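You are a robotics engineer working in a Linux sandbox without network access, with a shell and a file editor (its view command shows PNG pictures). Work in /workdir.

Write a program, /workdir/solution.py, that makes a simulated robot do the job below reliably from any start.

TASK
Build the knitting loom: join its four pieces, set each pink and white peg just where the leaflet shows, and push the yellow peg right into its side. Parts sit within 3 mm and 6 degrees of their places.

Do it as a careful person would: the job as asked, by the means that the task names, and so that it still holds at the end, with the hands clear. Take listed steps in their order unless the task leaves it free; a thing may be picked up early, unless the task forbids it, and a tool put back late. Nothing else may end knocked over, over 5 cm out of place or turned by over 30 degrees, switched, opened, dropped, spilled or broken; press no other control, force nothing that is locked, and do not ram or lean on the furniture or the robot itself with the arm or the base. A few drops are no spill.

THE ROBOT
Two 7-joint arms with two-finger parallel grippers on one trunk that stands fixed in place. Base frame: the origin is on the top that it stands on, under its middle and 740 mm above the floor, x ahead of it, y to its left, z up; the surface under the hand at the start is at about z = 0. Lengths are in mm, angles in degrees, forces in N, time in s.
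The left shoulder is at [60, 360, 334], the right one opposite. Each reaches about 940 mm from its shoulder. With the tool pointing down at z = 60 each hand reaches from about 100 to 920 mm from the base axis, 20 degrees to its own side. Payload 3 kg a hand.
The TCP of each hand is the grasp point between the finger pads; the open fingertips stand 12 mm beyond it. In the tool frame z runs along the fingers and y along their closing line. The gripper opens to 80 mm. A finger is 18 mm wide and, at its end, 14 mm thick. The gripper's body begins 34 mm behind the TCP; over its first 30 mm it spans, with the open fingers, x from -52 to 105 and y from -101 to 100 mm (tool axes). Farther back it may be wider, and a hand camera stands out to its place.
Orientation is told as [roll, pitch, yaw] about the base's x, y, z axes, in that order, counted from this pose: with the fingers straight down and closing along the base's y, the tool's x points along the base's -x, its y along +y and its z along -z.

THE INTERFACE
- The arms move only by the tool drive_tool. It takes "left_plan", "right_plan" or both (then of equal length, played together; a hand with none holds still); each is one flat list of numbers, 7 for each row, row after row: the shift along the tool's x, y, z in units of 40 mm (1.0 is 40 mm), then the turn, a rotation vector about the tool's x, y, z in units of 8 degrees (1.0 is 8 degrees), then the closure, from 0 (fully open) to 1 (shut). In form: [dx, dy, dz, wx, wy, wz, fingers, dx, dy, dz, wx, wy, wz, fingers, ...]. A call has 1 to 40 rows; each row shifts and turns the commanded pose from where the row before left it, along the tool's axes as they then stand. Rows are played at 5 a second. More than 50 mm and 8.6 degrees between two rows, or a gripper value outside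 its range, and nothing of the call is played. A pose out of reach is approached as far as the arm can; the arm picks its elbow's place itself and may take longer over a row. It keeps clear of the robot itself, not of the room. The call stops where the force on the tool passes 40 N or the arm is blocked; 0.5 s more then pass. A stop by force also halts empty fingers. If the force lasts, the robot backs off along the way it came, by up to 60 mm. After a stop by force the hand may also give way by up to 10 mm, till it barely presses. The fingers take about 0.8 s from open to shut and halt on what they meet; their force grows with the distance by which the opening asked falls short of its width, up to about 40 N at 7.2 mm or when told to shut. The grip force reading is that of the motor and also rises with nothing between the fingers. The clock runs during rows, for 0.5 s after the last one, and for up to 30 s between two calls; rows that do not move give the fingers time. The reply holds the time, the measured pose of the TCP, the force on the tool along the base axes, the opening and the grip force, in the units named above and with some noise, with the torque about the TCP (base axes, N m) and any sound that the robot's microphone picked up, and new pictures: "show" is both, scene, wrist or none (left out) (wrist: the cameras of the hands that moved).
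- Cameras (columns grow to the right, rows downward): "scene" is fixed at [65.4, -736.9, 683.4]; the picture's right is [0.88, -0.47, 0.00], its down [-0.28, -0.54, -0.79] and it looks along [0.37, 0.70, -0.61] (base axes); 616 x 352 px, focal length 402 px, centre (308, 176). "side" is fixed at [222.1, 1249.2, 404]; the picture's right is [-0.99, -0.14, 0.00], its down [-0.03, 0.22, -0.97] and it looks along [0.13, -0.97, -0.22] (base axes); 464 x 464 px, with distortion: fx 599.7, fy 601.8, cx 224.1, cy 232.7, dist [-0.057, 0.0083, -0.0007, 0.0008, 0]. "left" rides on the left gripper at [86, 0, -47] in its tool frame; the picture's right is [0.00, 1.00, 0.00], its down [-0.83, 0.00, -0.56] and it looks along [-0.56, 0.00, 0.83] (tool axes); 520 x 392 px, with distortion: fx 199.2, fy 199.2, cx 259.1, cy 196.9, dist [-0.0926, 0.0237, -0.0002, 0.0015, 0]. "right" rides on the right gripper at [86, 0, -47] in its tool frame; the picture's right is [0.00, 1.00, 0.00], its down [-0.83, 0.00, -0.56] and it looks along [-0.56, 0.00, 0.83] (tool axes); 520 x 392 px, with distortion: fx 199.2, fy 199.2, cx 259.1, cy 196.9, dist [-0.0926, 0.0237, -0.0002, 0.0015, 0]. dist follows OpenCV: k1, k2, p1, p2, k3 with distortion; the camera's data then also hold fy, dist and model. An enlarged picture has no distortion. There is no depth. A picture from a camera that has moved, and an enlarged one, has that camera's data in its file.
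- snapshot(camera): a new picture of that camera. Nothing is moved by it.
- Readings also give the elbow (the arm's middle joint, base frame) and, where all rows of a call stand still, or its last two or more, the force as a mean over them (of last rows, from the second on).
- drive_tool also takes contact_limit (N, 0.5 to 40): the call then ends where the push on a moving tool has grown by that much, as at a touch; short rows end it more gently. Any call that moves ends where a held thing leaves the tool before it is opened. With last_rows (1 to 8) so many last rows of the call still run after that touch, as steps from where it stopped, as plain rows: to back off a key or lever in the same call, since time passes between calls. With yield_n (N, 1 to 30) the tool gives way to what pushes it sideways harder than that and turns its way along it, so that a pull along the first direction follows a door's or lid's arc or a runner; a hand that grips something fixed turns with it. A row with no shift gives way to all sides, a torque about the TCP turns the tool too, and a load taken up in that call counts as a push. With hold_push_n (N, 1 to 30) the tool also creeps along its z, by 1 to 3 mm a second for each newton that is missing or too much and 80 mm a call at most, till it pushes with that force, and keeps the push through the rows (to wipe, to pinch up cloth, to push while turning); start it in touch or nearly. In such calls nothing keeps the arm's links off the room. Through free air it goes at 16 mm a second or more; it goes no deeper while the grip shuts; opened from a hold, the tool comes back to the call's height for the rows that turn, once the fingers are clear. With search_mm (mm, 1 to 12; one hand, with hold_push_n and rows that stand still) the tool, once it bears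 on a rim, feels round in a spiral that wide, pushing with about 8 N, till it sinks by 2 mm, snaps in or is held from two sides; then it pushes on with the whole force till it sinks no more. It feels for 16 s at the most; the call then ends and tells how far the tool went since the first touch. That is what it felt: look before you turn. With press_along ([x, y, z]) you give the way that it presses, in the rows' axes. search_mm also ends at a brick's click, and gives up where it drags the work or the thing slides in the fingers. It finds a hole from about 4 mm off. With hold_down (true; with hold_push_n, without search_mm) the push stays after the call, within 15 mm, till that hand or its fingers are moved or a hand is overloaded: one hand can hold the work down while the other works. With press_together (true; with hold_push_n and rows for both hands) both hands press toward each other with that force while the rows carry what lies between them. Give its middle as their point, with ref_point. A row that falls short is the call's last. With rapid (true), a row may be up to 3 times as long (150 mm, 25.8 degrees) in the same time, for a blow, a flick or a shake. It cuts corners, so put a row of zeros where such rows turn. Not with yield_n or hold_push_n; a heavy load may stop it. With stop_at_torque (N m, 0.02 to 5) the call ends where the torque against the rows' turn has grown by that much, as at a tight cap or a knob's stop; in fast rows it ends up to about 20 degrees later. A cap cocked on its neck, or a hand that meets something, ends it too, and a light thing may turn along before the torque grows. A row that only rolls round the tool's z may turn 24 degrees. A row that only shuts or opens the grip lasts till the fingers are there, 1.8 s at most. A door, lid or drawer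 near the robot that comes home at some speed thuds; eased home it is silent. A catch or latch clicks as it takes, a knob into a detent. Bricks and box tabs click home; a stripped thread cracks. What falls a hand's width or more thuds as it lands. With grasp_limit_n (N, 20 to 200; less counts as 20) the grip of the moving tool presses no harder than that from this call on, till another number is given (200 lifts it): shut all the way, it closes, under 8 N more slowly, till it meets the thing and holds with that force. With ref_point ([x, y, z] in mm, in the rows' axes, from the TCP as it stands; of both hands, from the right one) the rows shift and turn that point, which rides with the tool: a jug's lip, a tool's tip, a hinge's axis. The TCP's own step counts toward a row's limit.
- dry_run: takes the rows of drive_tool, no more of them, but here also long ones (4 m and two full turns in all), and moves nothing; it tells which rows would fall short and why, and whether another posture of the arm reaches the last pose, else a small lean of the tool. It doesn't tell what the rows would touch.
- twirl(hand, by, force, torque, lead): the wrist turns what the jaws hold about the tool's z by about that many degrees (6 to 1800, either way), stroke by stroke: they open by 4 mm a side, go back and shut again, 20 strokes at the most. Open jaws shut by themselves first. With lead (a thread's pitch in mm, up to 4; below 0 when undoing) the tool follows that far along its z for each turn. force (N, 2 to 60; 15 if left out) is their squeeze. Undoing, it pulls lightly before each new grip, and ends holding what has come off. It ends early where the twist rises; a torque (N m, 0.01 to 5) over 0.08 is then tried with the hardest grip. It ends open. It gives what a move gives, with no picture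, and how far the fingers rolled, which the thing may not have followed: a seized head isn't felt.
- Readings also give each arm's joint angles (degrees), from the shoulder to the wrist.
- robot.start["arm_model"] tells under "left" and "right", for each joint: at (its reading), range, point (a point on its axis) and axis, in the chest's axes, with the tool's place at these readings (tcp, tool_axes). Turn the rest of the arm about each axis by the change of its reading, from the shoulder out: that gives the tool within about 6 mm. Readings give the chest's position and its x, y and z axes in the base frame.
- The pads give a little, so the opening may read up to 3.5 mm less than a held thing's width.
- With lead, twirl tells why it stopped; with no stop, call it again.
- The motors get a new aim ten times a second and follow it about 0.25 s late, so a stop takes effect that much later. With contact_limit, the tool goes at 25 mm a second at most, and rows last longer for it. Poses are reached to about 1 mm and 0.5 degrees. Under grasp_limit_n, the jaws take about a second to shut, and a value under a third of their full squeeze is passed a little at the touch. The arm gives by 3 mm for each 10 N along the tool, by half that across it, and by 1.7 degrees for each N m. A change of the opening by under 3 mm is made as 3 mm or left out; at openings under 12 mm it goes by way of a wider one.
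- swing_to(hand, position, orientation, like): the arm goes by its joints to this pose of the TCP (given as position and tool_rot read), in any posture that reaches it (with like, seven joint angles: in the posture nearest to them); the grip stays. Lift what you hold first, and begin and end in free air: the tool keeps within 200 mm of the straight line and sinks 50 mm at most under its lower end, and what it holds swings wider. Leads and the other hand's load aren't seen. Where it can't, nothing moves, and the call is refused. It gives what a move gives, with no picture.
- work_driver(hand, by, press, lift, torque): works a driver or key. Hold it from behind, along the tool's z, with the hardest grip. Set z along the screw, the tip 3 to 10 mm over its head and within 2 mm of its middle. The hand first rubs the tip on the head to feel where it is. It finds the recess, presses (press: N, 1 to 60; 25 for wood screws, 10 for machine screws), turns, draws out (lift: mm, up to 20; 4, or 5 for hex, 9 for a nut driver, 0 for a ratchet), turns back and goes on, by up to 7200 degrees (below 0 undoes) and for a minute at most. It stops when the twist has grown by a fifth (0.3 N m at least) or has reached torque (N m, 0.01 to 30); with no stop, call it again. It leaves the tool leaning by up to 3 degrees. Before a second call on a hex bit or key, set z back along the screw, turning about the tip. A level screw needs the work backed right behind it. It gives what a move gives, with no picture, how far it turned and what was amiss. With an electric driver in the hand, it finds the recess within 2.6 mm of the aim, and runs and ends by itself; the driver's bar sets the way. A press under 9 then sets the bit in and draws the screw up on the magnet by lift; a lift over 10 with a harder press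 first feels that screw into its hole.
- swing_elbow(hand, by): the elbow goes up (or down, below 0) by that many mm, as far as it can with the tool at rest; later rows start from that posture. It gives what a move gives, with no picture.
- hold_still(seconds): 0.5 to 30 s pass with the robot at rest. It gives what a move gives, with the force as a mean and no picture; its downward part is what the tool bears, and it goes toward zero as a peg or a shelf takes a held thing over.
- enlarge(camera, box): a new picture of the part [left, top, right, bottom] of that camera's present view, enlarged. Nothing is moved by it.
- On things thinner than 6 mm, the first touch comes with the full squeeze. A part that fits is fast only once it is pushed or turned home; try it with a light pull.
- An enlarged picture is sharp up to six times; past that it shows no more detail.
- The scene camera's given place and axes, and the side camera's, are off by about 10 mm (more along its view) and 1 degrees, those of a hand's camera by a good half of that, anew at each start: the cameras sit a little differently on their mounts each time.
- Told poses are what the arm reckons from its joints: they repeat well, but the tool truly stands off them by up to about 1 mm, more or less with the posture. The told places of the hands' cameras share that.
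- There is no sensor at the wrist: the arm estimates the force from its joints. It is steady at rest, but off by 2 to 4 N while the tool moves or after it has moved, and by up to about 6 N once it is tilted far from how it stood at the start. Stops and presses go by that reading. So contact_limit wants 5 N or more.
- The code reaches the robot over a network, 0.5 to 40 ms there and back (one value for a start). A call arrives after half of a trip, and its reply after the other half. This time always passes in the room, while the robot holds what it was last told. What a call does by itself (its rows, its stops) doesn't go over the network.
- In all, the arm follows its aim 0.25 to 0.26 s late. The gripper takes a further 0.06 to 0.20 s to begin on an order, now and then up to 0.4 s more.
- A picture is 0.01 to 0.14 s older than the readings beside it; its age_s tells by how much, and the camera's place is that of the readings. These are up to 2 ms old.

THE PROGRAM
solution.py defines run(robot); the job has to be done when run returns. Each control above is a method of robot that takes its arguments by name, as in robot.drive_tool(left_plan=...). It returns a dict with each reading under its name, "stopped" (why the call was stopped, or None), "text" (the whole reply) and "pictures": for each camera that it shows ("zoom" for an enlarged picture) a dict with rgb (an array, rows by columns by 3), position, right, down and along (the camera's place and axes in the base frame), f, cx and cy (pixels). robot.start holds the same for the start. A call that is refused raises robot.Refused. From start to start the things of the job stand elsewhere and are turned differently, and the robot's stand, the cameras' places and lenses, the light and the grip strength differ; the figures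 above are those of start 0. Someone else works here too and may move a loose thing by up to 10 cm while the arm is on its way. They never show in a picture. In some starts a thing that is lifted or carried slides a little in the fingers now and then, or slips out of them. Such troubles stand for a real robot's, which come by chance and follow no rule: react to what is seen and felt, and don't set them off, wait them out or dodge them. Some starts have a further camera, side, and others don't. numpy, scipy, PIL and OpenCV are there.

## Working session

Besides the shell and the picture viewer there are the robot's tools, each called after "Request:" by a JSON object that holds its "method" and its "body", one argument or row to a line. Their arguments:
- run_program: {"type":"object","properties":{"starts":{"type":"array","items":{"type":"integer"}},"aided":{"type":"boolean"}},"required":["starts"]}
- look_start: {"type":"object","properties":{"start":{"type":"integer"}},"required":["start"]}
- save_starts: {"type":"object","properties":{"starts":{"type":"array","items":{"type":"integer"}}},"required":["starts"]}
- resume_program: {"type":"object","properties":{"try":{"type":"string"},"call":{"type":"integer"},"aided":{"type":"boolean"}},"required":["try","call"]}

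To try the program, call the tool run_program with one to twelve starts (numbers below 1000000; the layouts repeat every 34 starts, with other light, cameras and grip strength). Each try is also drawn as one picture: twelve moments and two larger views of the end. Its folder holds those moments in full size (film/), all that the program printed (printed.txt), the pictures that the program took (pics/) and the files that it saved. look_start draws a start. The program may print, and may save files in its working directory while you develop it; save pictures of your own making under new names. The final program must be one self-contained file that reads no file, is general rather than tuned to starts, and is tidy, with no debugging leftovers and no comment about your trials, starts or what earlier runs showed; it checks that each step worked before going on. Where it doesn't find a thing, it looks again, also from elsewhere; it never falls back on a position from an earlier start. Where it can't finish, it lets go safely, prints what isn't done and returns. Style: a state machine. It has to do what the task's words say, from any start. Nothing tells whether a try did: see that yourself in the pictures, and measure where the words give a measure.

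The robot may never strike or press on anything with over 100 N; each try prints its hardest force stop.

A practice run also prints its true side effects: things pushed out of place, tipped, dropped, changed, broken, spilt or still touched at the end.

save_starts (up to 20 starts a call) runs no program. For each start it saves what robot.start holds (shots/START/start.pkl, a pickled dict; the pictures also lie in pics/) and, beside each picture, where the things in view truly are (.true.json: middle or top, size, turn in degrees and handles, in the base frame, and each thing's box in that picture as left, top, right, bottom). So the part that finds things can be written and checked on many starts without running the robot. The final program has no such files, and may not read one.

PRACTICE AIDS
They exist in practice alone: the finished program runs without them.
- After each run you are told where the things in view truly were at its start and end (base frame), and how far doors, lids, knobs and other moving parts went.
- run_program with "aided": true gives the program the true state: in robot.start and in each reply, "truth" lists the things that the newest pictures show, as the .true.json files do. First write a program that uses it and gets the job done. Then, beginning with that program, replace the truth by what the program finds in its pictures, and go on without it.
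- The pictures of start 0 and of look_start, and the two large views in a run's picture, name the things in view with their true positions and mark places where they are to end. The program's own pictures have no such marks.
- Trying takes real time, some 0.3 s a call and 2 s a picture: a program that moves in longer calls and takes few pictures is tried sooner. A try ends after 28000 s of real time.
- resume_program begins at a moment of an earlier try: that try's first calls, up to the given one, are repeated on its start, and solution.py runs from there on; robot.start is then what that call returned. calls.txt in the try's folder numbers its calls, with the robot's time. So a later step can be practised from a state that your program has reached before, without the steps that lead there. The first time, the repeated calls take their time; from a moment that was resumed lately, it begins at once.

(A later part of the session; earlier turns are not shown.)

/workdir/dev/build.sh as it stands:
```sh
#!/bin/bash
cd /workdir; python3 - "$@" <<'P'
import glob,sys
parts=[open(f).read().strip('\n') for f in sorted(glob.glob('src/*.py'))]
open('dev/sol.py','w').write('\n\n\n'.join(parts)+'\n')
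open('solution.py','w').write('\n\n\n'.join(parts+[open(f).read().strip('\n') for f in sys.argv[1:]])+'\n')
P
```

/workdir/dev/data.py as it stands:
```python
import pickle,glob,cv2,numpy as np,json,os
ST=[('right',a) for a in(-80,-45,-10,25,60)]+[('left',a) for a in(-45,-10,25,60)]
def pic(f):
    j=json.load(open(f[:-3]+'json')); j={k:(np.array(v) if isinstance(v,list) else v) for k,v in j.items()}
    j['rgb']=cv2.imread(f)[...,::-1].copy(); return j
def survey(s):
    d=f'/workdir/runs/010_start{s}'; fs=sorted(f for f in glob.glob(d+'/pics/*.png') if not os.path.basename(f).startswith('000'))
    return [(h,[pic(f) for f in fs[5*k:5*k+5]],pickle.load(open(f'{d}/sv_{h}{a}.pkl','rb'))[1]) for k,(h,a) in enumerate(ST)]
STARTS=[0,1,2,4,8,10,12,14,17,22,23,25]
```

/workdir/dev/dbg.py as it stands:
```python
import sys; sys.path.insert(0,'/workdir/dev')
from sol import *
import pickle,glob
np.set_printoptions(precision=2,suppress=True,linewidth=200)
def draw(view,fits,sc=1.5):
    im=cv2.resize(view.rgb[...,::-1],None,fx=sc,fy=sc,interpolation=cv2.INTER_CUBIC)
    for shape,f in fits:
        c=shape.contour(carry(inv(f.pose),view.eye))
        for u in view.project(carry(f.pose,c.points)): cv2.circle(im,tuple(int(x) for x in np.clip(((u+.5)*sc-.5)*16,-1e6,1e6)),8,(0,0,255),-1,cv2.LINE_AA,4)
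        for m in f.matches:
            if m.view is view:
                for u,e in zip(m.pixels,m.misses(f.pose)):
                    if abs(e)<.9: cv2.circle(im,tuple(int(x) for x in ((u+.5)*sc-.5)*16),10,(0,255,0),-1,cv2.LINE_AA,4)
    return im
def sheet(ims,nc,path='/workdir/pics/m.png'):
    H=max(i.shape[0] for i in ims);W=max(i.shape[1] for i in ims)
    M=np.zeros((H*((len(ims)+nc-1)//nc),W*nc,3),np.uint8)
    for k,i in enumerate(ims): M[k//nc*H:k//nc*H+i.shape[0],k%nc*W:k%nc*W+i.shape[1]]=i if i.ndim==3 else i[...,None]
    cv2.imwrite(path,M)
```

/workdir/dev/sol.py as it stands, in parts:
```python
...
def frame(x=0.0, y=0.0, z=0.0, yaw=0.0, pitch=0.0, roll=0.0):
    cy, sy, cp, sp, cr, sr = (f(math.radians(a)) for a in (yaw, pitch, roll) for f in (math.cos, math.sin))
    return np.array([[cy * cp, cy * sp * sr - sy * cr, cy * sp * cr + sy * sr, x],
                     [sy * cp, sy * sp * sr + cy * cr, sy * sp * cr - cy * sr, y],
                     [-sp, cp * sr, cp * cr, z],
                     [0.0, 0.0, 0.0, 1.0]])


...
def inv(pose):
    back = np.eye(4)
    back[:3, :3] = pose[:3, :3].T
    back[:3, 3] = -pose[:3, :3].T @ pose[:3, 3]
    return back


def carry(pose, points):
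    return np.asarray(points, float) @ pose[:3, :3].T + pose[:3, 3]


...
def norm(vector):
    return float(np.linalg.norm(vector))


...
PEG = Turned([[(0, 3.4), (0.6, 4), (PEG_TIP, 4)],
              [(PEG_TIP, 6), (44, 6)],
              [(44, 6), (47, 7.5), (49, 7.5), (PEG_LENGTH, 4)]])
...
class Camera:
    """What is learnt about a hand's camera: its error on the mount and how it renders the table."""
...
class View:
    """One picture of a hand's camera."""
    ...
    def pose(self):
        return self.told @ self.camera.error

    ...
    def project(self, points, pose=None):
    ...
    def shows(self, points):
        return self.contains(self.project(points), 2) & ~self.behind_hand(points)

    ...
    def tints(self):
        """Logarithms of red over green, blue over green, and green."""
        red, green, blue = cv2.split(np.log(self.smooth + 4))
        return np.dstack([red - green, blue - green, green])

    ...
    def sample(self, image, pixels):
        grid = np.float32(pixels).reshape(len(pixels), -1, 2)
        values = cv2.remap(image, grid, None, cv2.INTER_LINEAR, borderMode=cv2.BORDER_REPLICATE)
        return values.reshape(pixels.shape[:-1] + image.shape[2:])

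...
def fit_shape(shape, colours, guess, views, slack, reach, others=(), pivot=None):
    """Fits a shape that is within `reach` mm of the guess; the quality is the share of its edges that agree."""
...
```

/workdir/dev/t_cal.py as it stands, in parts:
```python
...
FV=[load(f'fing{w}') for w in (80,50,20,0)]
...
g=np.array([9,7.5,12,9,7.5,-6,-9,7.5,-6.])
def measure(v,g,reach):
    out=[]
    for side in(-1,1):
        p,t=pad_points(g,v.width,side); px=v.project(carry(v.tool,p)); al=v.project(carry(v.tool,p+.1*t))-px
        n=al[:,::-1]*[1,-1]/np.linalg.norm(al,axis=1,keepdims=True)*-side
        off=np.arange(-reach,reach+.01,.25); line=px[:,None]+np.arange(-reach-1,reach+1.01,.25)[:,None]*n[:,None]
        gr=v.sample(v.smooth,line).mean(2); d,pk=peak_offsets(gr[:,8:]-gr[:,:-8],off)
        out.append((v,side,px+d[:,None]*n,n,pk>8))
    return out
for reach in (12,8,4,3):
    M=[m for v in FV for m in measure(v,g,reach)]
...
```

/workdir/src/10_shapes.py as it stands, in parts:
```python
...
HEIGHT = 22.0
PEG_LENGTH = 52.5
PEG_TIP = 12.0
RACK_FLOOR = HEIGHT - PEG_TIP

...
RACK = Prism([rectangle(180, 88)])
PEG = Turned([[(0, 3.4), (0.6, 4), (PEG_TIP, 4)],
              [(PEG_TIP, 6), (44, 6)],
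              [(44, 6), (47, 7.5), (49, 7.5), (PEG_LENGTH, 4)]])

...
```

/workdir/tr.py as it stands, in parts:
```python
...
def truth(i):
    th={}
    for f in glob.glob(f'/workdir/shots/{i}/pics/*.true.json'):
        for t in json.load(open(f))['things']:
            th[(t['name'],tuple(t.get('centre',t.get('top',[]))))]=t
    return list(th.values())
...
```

View /workdir/pics/m.png

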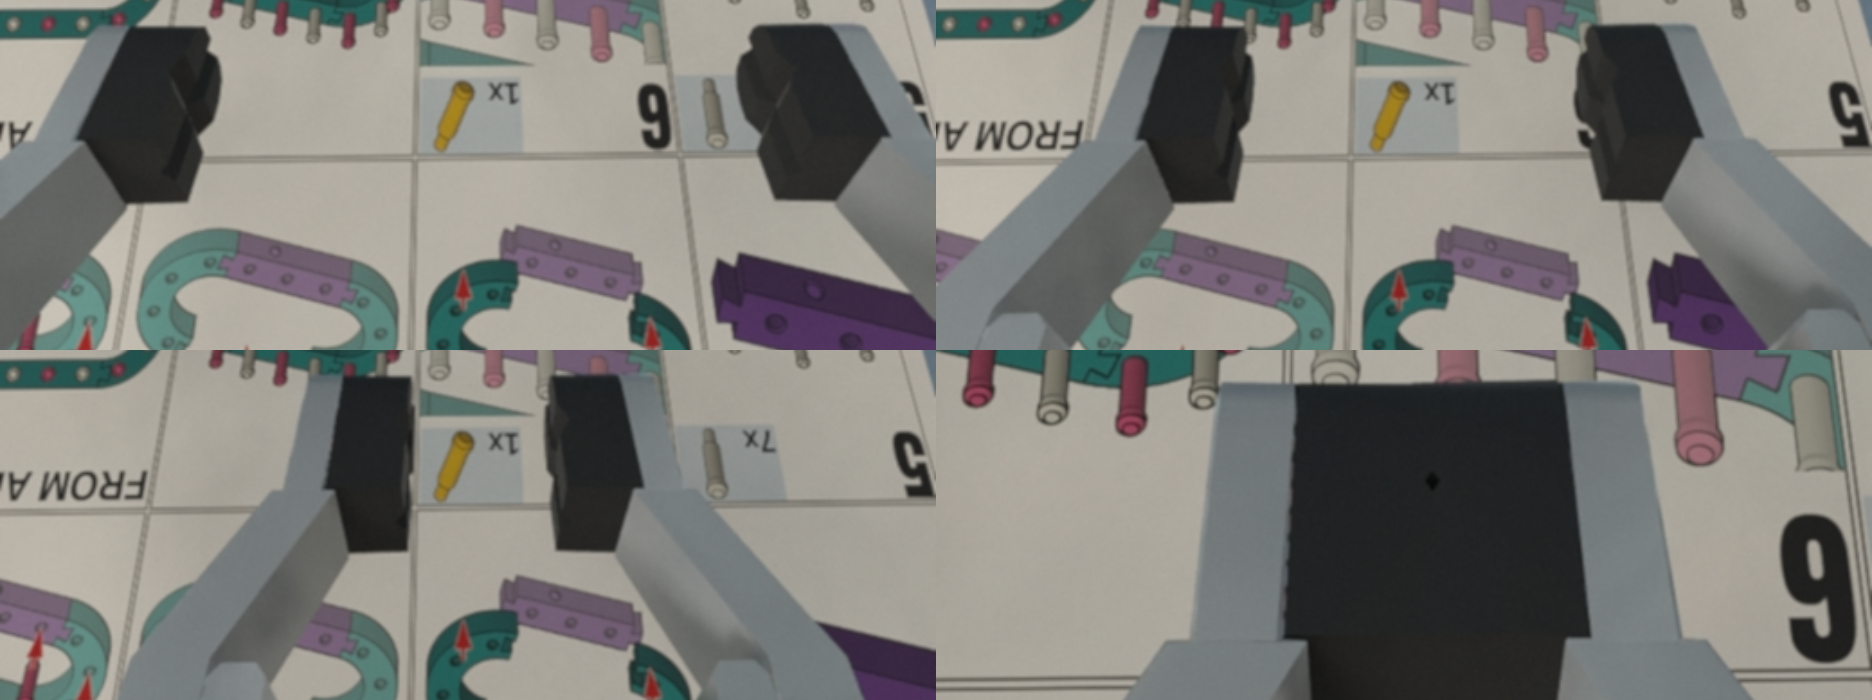

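```bash
cd /workdir/dev && python3 - <<'E'
s=open('t_cal.py').read()
s=s.replace("def measure(v","""picks={0:[(133,277),(811,274),(78,387),(891,386),(127,452),(836,450)],2:[(343,276),(618,275),(325,387),(645,387),(349,451),(616,450)]}
for c in range(3):
    g[3*c:3*c+3]=least_squares(lambda q:np.concatenate([FV[i].project(carry(FV[i].tool,[q[0],s*(q[1]+FV[i].width/2),q[2]]))-np.array(picks[i][2*c+(s>0)])/1.8+.5 for i in picks for s in(-1,1)]),g[3*c:3*c+3]).x
print(g)
def measure(v""").replace("keepdims=True)*-side","keepdims=True)*side").replace("(12,8,4,3)","(4,3,2)")
open('t_cal.py','w').write(s)
E
python3 t_cal.py | tail -4
```

```text
[ 3.29 10.71 13.47  8.61  9.39 -5.41 -7.81  8.01 -5.7 ]
[-2.91 -3.86 -1.09 -0.21  0.54 -0.06 -0.65] [ 7.66  9.77 10.4   8.99  9.16 -4.88 -6.7   7.47 -6.43] 0.09321290334617448 0.2666763909286005 211
[-2.91 -3.86 -1.09 -0.21  0.54 -0.05 -0.65] [ 7.81  9.72 10.3   9.33  9.03 -5.03 -6.69  7.43 -6.43] 0.12201390106196135 0.2668495147755371 226
[-2.91 -3.86 -1.09 -0.22  0.54 -0.05 -0.65] [ 7.67  9.79 10.38  9.63  8.88 -5.12 -6.87  7.53 -6.35] 0.09881847795132019 0.2668242295491128 220
```

```bash
cd /workdir/dev && cat > t_peg.py <<'E'
from dbg import *
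cam=Camera(); cam.error,cam.table=pickle.load(open('cam11.pkl','rb'))
def load(n):
    p,r=pickle.load(open(f'/workdir/runs/008_start11/{n}.pkl','rb')); return View(p,cam,r['right_gripper_width'])
V=[load(f'peg{i}') for i in range(3)]
best=None
for yaw in (155,-25):
    g=frame(383,-125,6,yaw,88)@frame(z=-26.25)
    f=fit_shape(PEG,['pink'],g,V,[3,3,3,3,3,.1],3); print(yaw,f.quality)
    if best is None or f.quality>best.quality: best=f
ims=[]
for v in V:
    f=fit_shape(PEG,['pink'],best.pose,[v],[1,1,1,1,1,.1],2)
    # rectify into the plane through the axis facing the camera
    e=carry(inv(f.pose),v.eye); a=np.array([-e[1],e[0],0]); a/=norm(a)
    zz,rr=np.meshgrid(np.arange(-4,58,1/28),np.arange(-9,9,1/28))
    pts=rr[...,None]*a+zz[...,None]*np.array([0,0,1.])
    im=v.sample(v.rgb,v.project(carry(f.pose,pts)))[...,::-1].copy()
    for z in range(0,56,2): cv2.line(im,((z+4)*28,0),((z+4)*28,25 if z%10 else 60),(0,255,255),1)
    for z,r in PEG.profile:
        for s in(-1,1): cv2.circle(im,(int((z+4)*28),int((9+s*r)*28)),3,(0,255,0),-1)
    print(e,carry(f.pose,[0,0,26.25]),f.pose[:3,2]); ims.append(im)
sheet(ims,1)
E
python3 t_peg.py
```

```text
155 0.0
-25 0.0
[-207.82   22.17  -21.12] [ 383. -125.    6.] [-0.91  0.42  0.03]
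[-199.17   32.88   14.81] [ 383. -125.    6.] [-0.91  0.42  0.03]
[-178.4   -47.46  104.19] [ 383. -125.    6.] [-0.91  0.42  0.03]
```

View /workdir/pics/m.png

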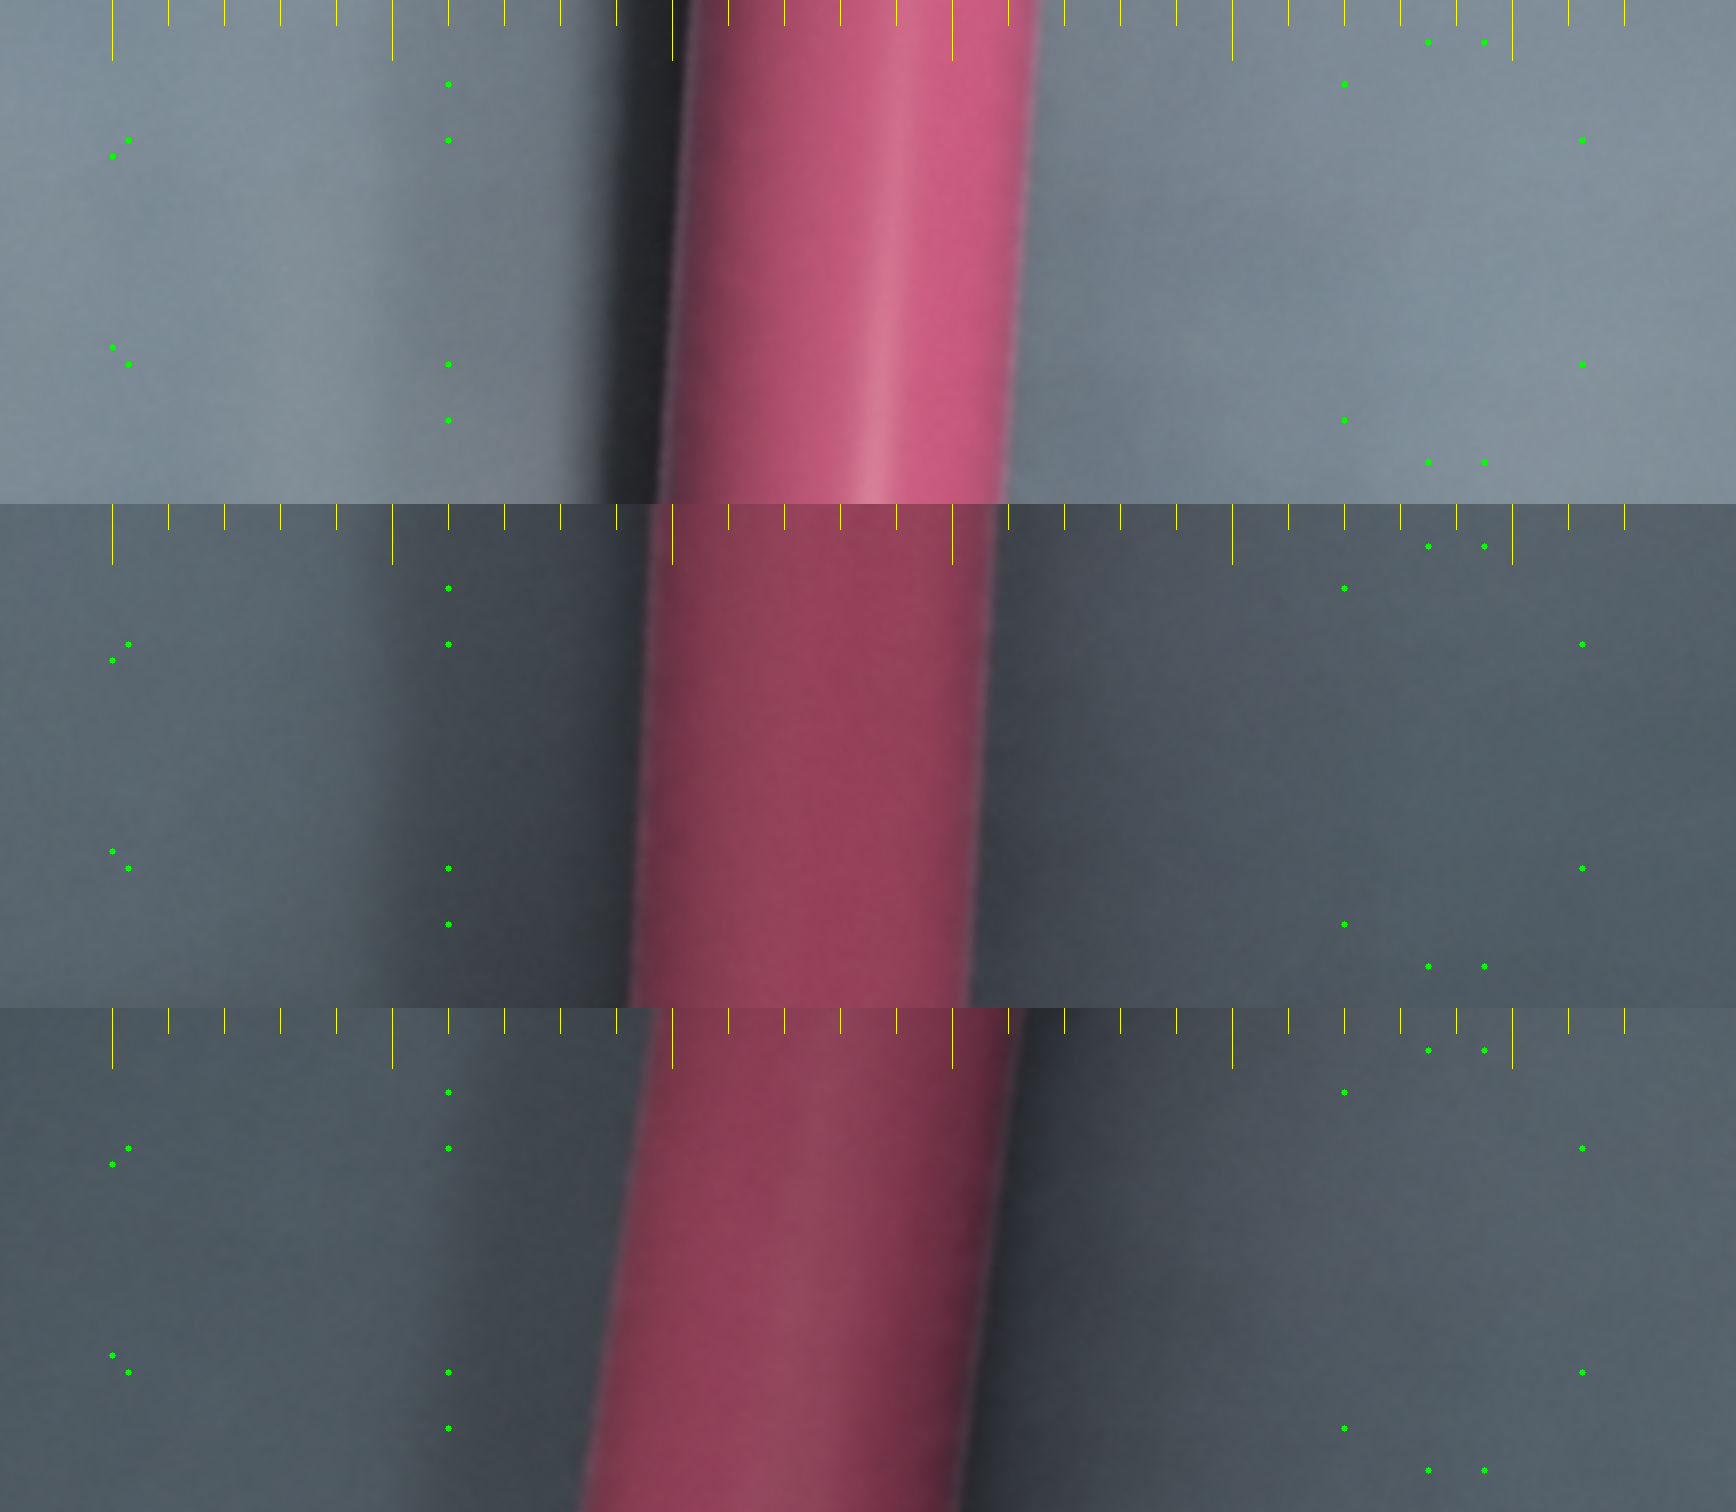

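```bash
cd /workdir/dev && sed -i 's/for yaw in (155,-25):/for yaw in range(0,360,10):/; s/; print(yaw,f.quality)//; s/\[3,3,3,3,3,.1\],3)/[3,3,3,9,9,.1],5)/' t_peg.py && python3 t_peg.py
```

```text
[-204.77   52.24   54.45] [ 383.24 -125.26    7.04] [-0.45 -0.89  0.04]
[-195.64   15.57   61.48] [ 384.03 -126.35    8.58] [-0.46 -0.89  0.02]
[-179.04  -76.21  -18.02] [ 383.84 -125.37    7.28] [-0.45 -0.89  0.01]
```

View /workdir/pics/m.png

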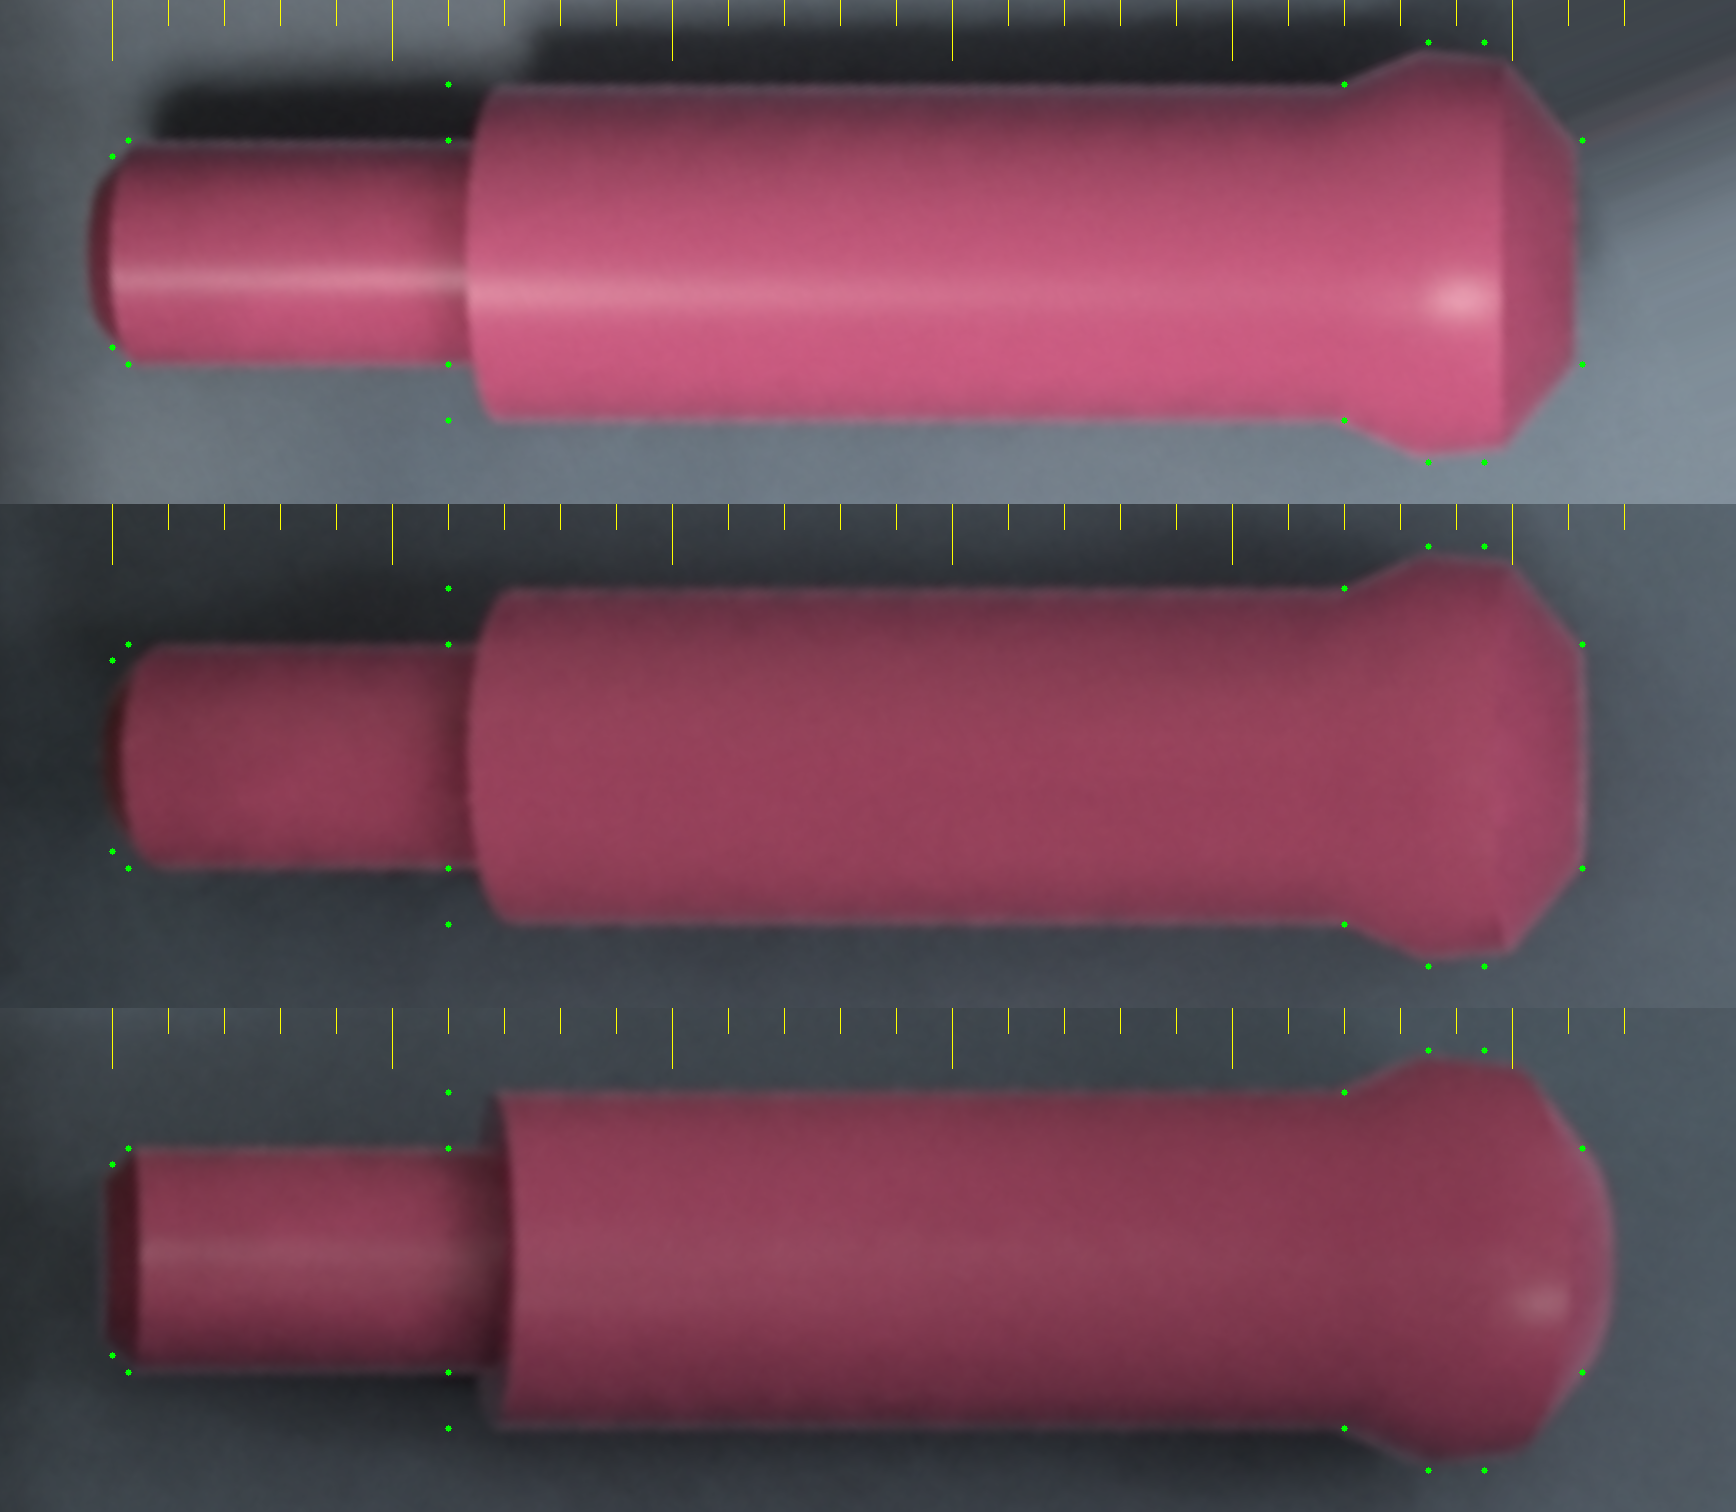

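```bash
cd /workdir && python3 - <<'E'
s=open('src/10_shapes.py').read()
s=s.replace("PEG_TIP = 12.0\nRACK_FLOOR = HEIGHT - PEG_TIP","PEG_TIP = 14.0\nRACK_FLOOR = 10.0")
s=s.replace("[(0, 3.4), (0.6, 4), (PEG_TIP, 4)]","[(0, 3.1), (0.9, 4), (PEG_TIP, 4)]").replace("[(44, 6), (47, 7.5), (49, 7.5), (PEG_LENGTH, 4)]","[(44, 6), (47, 7.3), (50, 6.9), (PEG_LENGTH, 3.9)]")
open('src/10_shapes.py','w').write(s)
E
sh dev/build.sh; cd dev; cat > t_yel.py <<'E'
from dbg import *
cam=Camera(); cam.error,cam.table=pickle.load(open('cam11.pkl','rb'))
def load(n):
    p,r=pickle.load(open(f'/workdir/runs/008_start11/{n}.pkl','rb')); return View(p,cam,r['right_gripper_width'])
V=[load(f'yel{i}') for i in range(4)]
# triangulate head centre
q=least_squares(lambda q:np.concatenate([v.project(q)-np.array(u)/.9 for v,u in zip(V,[(343,187),(745-468,278),(1210-936,107),(1728-1404,232)])]),[450,-490,15]).x; print(q)
best=None
for yaw in range(0,360,10):
    g=frame(*q,yaw,90)@frame(z=-48)
    f=fit_shape(PEG,['yellow'],g,V,[3,3,3,9,9,.1],5)
    if best is None or f.quality>best.quality: best=f
print(best.quality,best.pose)
ims=[]
for v in V:
    f=fit_shape(PEG,['yellow'],best.pose,[v],[1,1,1,1,1,.1],2); print(f.quality,carry(f.pose,[0,0,30]))
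    ims.append(draw(v,[(PEG,f)],1.8))
sheet(ims,2); pickle.dump(best.pose,open('yel.pkl','wb'))
E
python3 t_yel.py
```

```text
[ 451.26 -469.85   15.69]
0.6857142857142857 [[  -0.      0.29   -0.96  497.09]
 [  -0.     -0.96   -0.29 -455.75]
 [  -1.     -0.      0.     15.25]
 [   0.      0.      0.      1.  ]]
0.956140350877193 [ 467.85 -464.32   17.34]
1.0 [ 467.87 -465.17   17.29]
0.9586776859504132 [ 467.92 -463.7    16.99]
1.0 [ 467.59 -465.39   16.8 ]
```

View /workdir/pics/m.png

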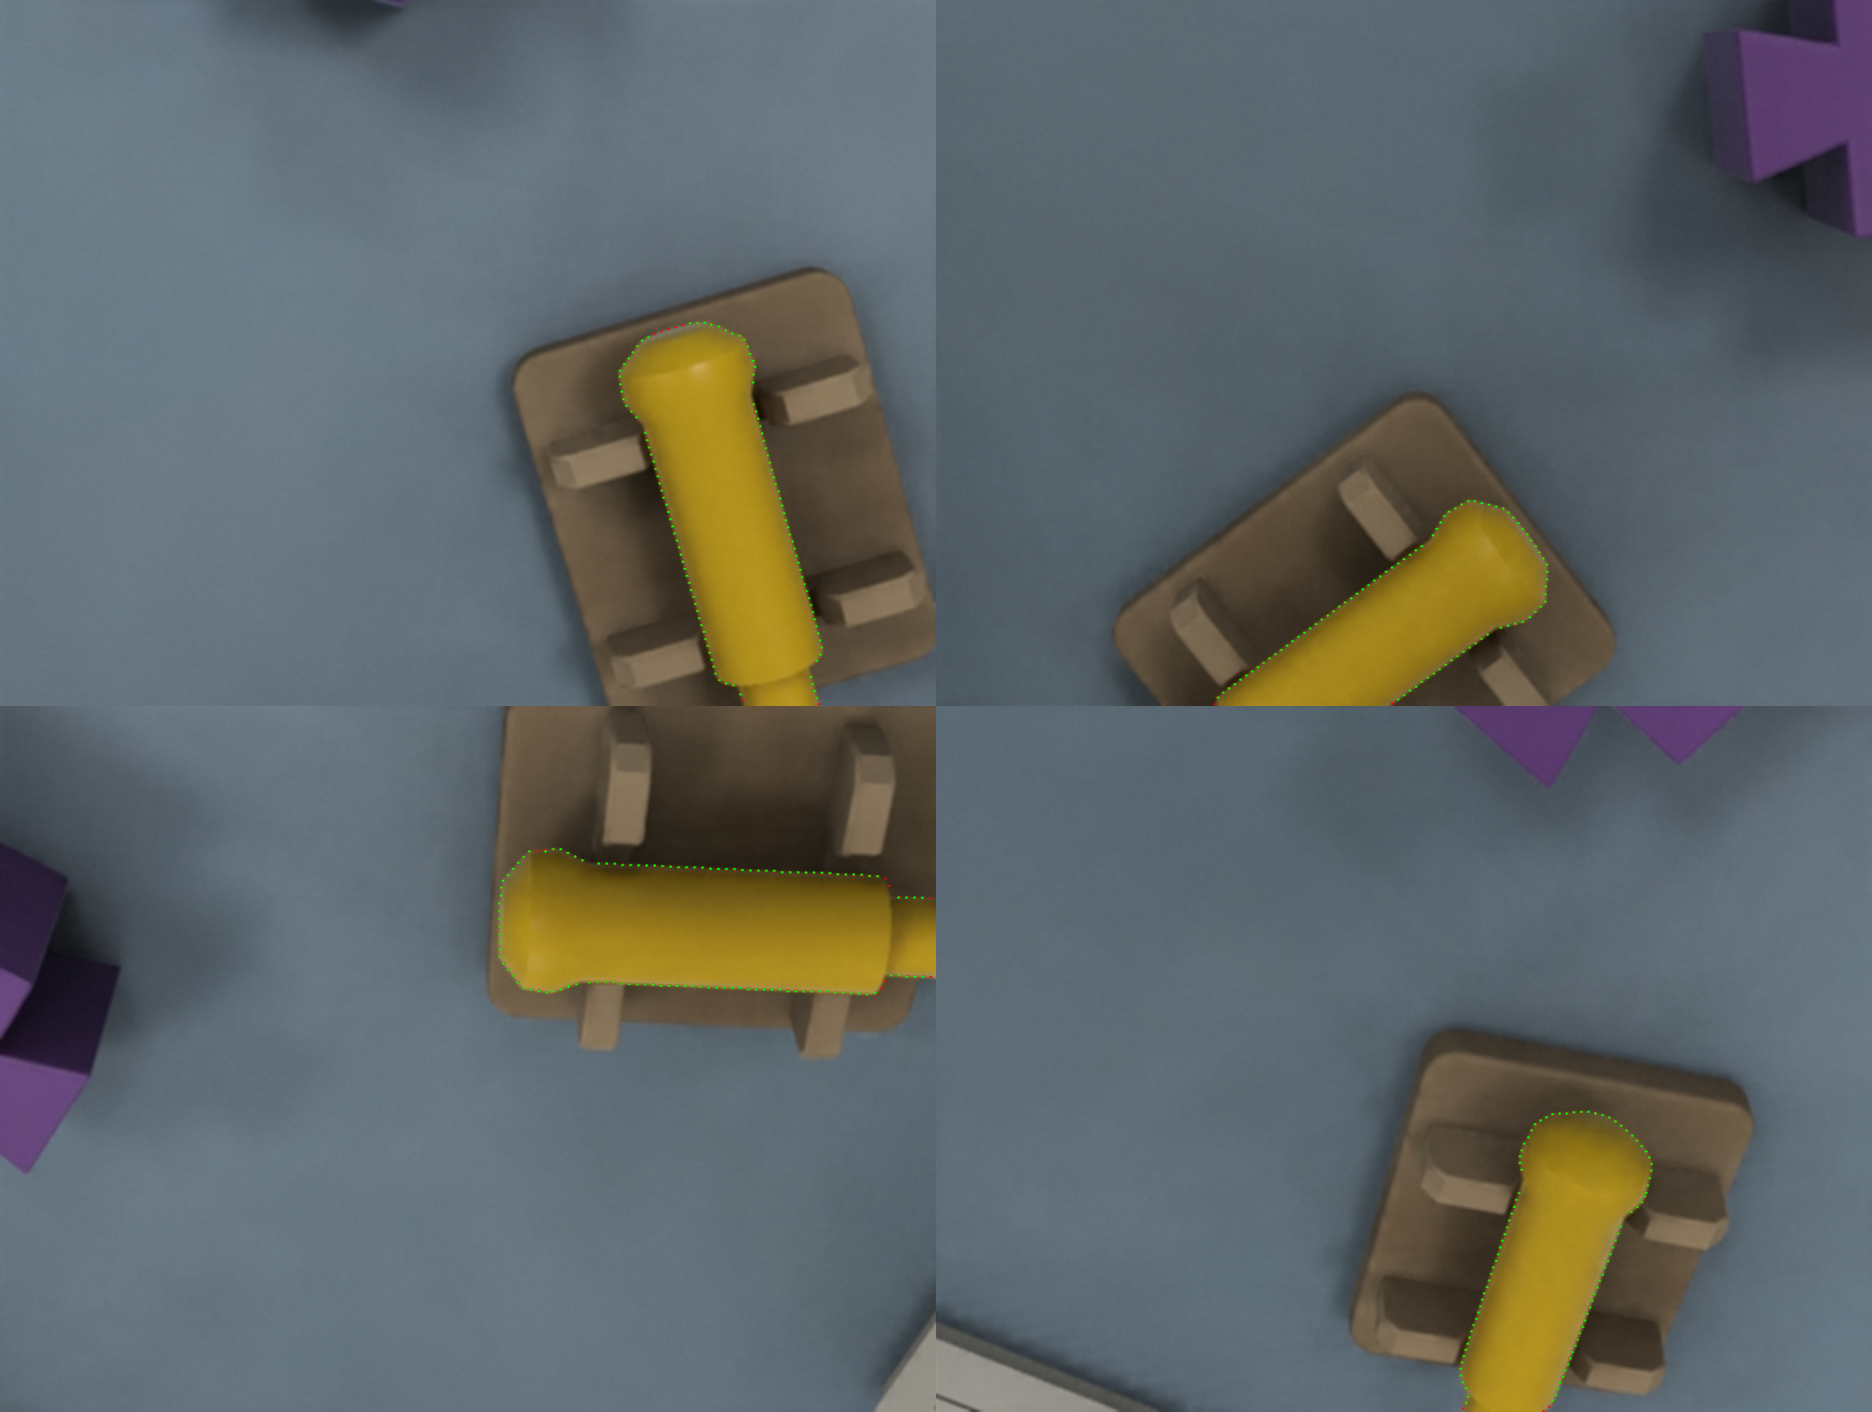

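```bash
cd /workdir
cd dev; cat > t_col.py <<'E'
from dbg import *
from data import *
sys.path.insert(0,'..'); from tr import truth
for s in STARTS:
    sv=survey(s); T=truth(s)
    for hand in('right','left'):
        cam=Camera(); V=[View(p,cam,80) for h,ps,_ in sv if h==hand for p in ps[1:]]
        g=np.c_[np.mgrid[150:450:10,-700:400:10].reshape(2,-1).T,np.zeros(3300)]
        t=np.vstack([v.sample(v.tints,v.project(g[v.shows(g)])) for v in V if v.shows(g).any()]); cam.table=np.median(t,0)
        W=[]
        for th in T:
            if th['name']=='loom peg' and th['tilt']<10:
                c=np.array(th['centre'],float)+[0,0,10]
                for v in V:
                    if v.shows(c[None])[0]:
                        u,w=np.int32(v.project(c)); pt=(v.tints[max(w-7,0):w+8,max(u-7,0):u+8]-cam.table).reshape(-1,3)
                        pt=pt[(pt[:,0]<.3)&(pt[:,0]-pt[:,1]<.5)&(pt[:,0]-pt[:,1]>.13)&(pt[:,2]>-.2)]
                        if len(pt)>50: W.append(pt)
        print(s,hand,cam.table,'tab sd',np.percentile(np.abs(t-cam.table),70,axis=0),'white',np.percentile(np.vstack(W),[15,50,85],axis=0).T.ravel() if W else '')
p=sv[0][1]; print([(q['f'],q['cx'],q['cy'],q['rgb'].shape) for q in p])
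E
python3 t_col.py
```

```text
0 right [-0.12  0.09  5.09] tab sd [0.02 0.01 0.11] white [ 0.12  0.14  0.16 -0.16 -0.13 -0.11  0.05  0.3   0.41]
0 left [-0.11  0.08  5.08] tab sd [0.02 0.01 0.12] white [ 0.1   0.13  0.17 -0.17 -0.13 -0.09 -0.02  0.27  0.46]
1 right [-0.09  0.09  4.73] tab sd [0.17 0.08 0.13] white [ 0.14  0.15  0.19 -0.18 -0.14 -0.12  0.02  0.43  0.53]
1 left [-0.13  0.11  4.79] tab sd [0.02 0.01 0.16] white [ 0.1   0.15  0.18 -0.18 -0.14 -0.09 -0.15 -0.06  0.03]
2 right [-0.17  0.19  4.93] tab sd [0.01 0.01 0.12] white [ 0.16  0.17  0.2  -0.19 -0.15 -0.14 -0.08  0.29  0.44]
2 left [-0.17  0.16  4.91] tab sd [0.01 0.01 0.15] white 
4 right [-0.11  0.04  5.03] tab sd [0.02 0.01 0.12] white [ 0.13  0.14  0.19 -0.19 -0.13 -0.11  0.    0.29  0.44]
4 left [-0.1   0.04  5.08] tab sd [0.01 0.01 0.17] white 
8 right [-0.13  0.12  4.88] tab sd [0.01 0.01 0.1 ] white [ 0.11  0.15  0.19 -0.19 -0.15 -0.1  -0.12  0.12  0.4 ]
8 left [-0.1   0.08  4.95] tab sd [0.01 0.01 0.12] white 
10 right [-0.13  0.04  4.97] tab sd [0.02 0.01 0.14] white [ 0.08  0.11  0.14 -0.13 -0.11 -0.08 -0.15  0.01  0.37]
10 left [-0.11  0.03  5.18] tab sd [0.01 0.01 0.13] white [ 0.09  0.09  0.1  -0.08 -0.08 -0.08 -0.    0.01  0.03]
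12 right [-0.12  0.09  5.1 ] tab sd [0.02 0.01 0.1 ] white [ 0.09  0.14  0.19 -0.2  -0.14 -0.09 -0.16 -0.08  0.21]
12 left [-0.08  0.07  5.16] tab sd [0.01 0.01 0.12] white 
14 right [-0.11  0.07  5.16] tab sd [0.02 0.01 0.19] white [ 0.09  0.13  0.15 -0.15 -0.12 -0.09 -0.08  0.21  0.32]
14 left [-0.1   0.06  5.25] tab sd [0.01 0.01 0.14] white 
17 right [-0.15  0.12  5.04] tab sd [0.02 0.01 0.13] white [ 0.08  0.09  0.14 -0.13 -0.09 -0.07 -0.08  0.08  0.41]
17 left [-0.11  0.09  4.99] tab sd [0.02 0.01 0.15] white [ 0.09  0.13  0.14 -0.13 -0.11 -0.08  0.01  0.3   0.44]
22 right [-0.05  0.07  4.91] tab sd [0.03 0.02 0.12] white [ 0.08  0.12  0.19 -0.19 -0.11 -0.08 -0.1  -0.01  0.32]
22 left [-0.11  0.09  4.89] tab sd [0.02 0.01 0.16] white [ 0.09  0.12  0.15 -0.14 -0.12 -0.08 -0.06  0.18  0.48]
23 right [-0.11  0.08  4.87] tab sd [0.02 0.01 0.16] white [ 0.11  0.14  0.17 -0.16 -0.13 -0.1  -0.04  0.19  0.37]
23 left [-0.12  0.1   4.97] tab sd [0.01 0.01 0.14] white 
25 right [-0.17  0.11  5.  ] tab sd [0.02 0.01 0.13] white [ 0.14  0.15  0.19 -0.18 -0.14 -0.12  0.01  0.33  0.45]
25 left [-0.17  0.11  5.  ] tab sd [0.01 0.01 0.09] white 
[(199.2, 259.1, 196.9, (392, 520, 3)), (390.3, 497.1, 422.6, (392, 520, 3)), (392.0, 21.9, 422.8, (392, 520, 3)), (391.2, 497.4, 79.6, (392, 520, 3)), (394.3, 20.3, 79.5, (392, 520, 3))]
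```

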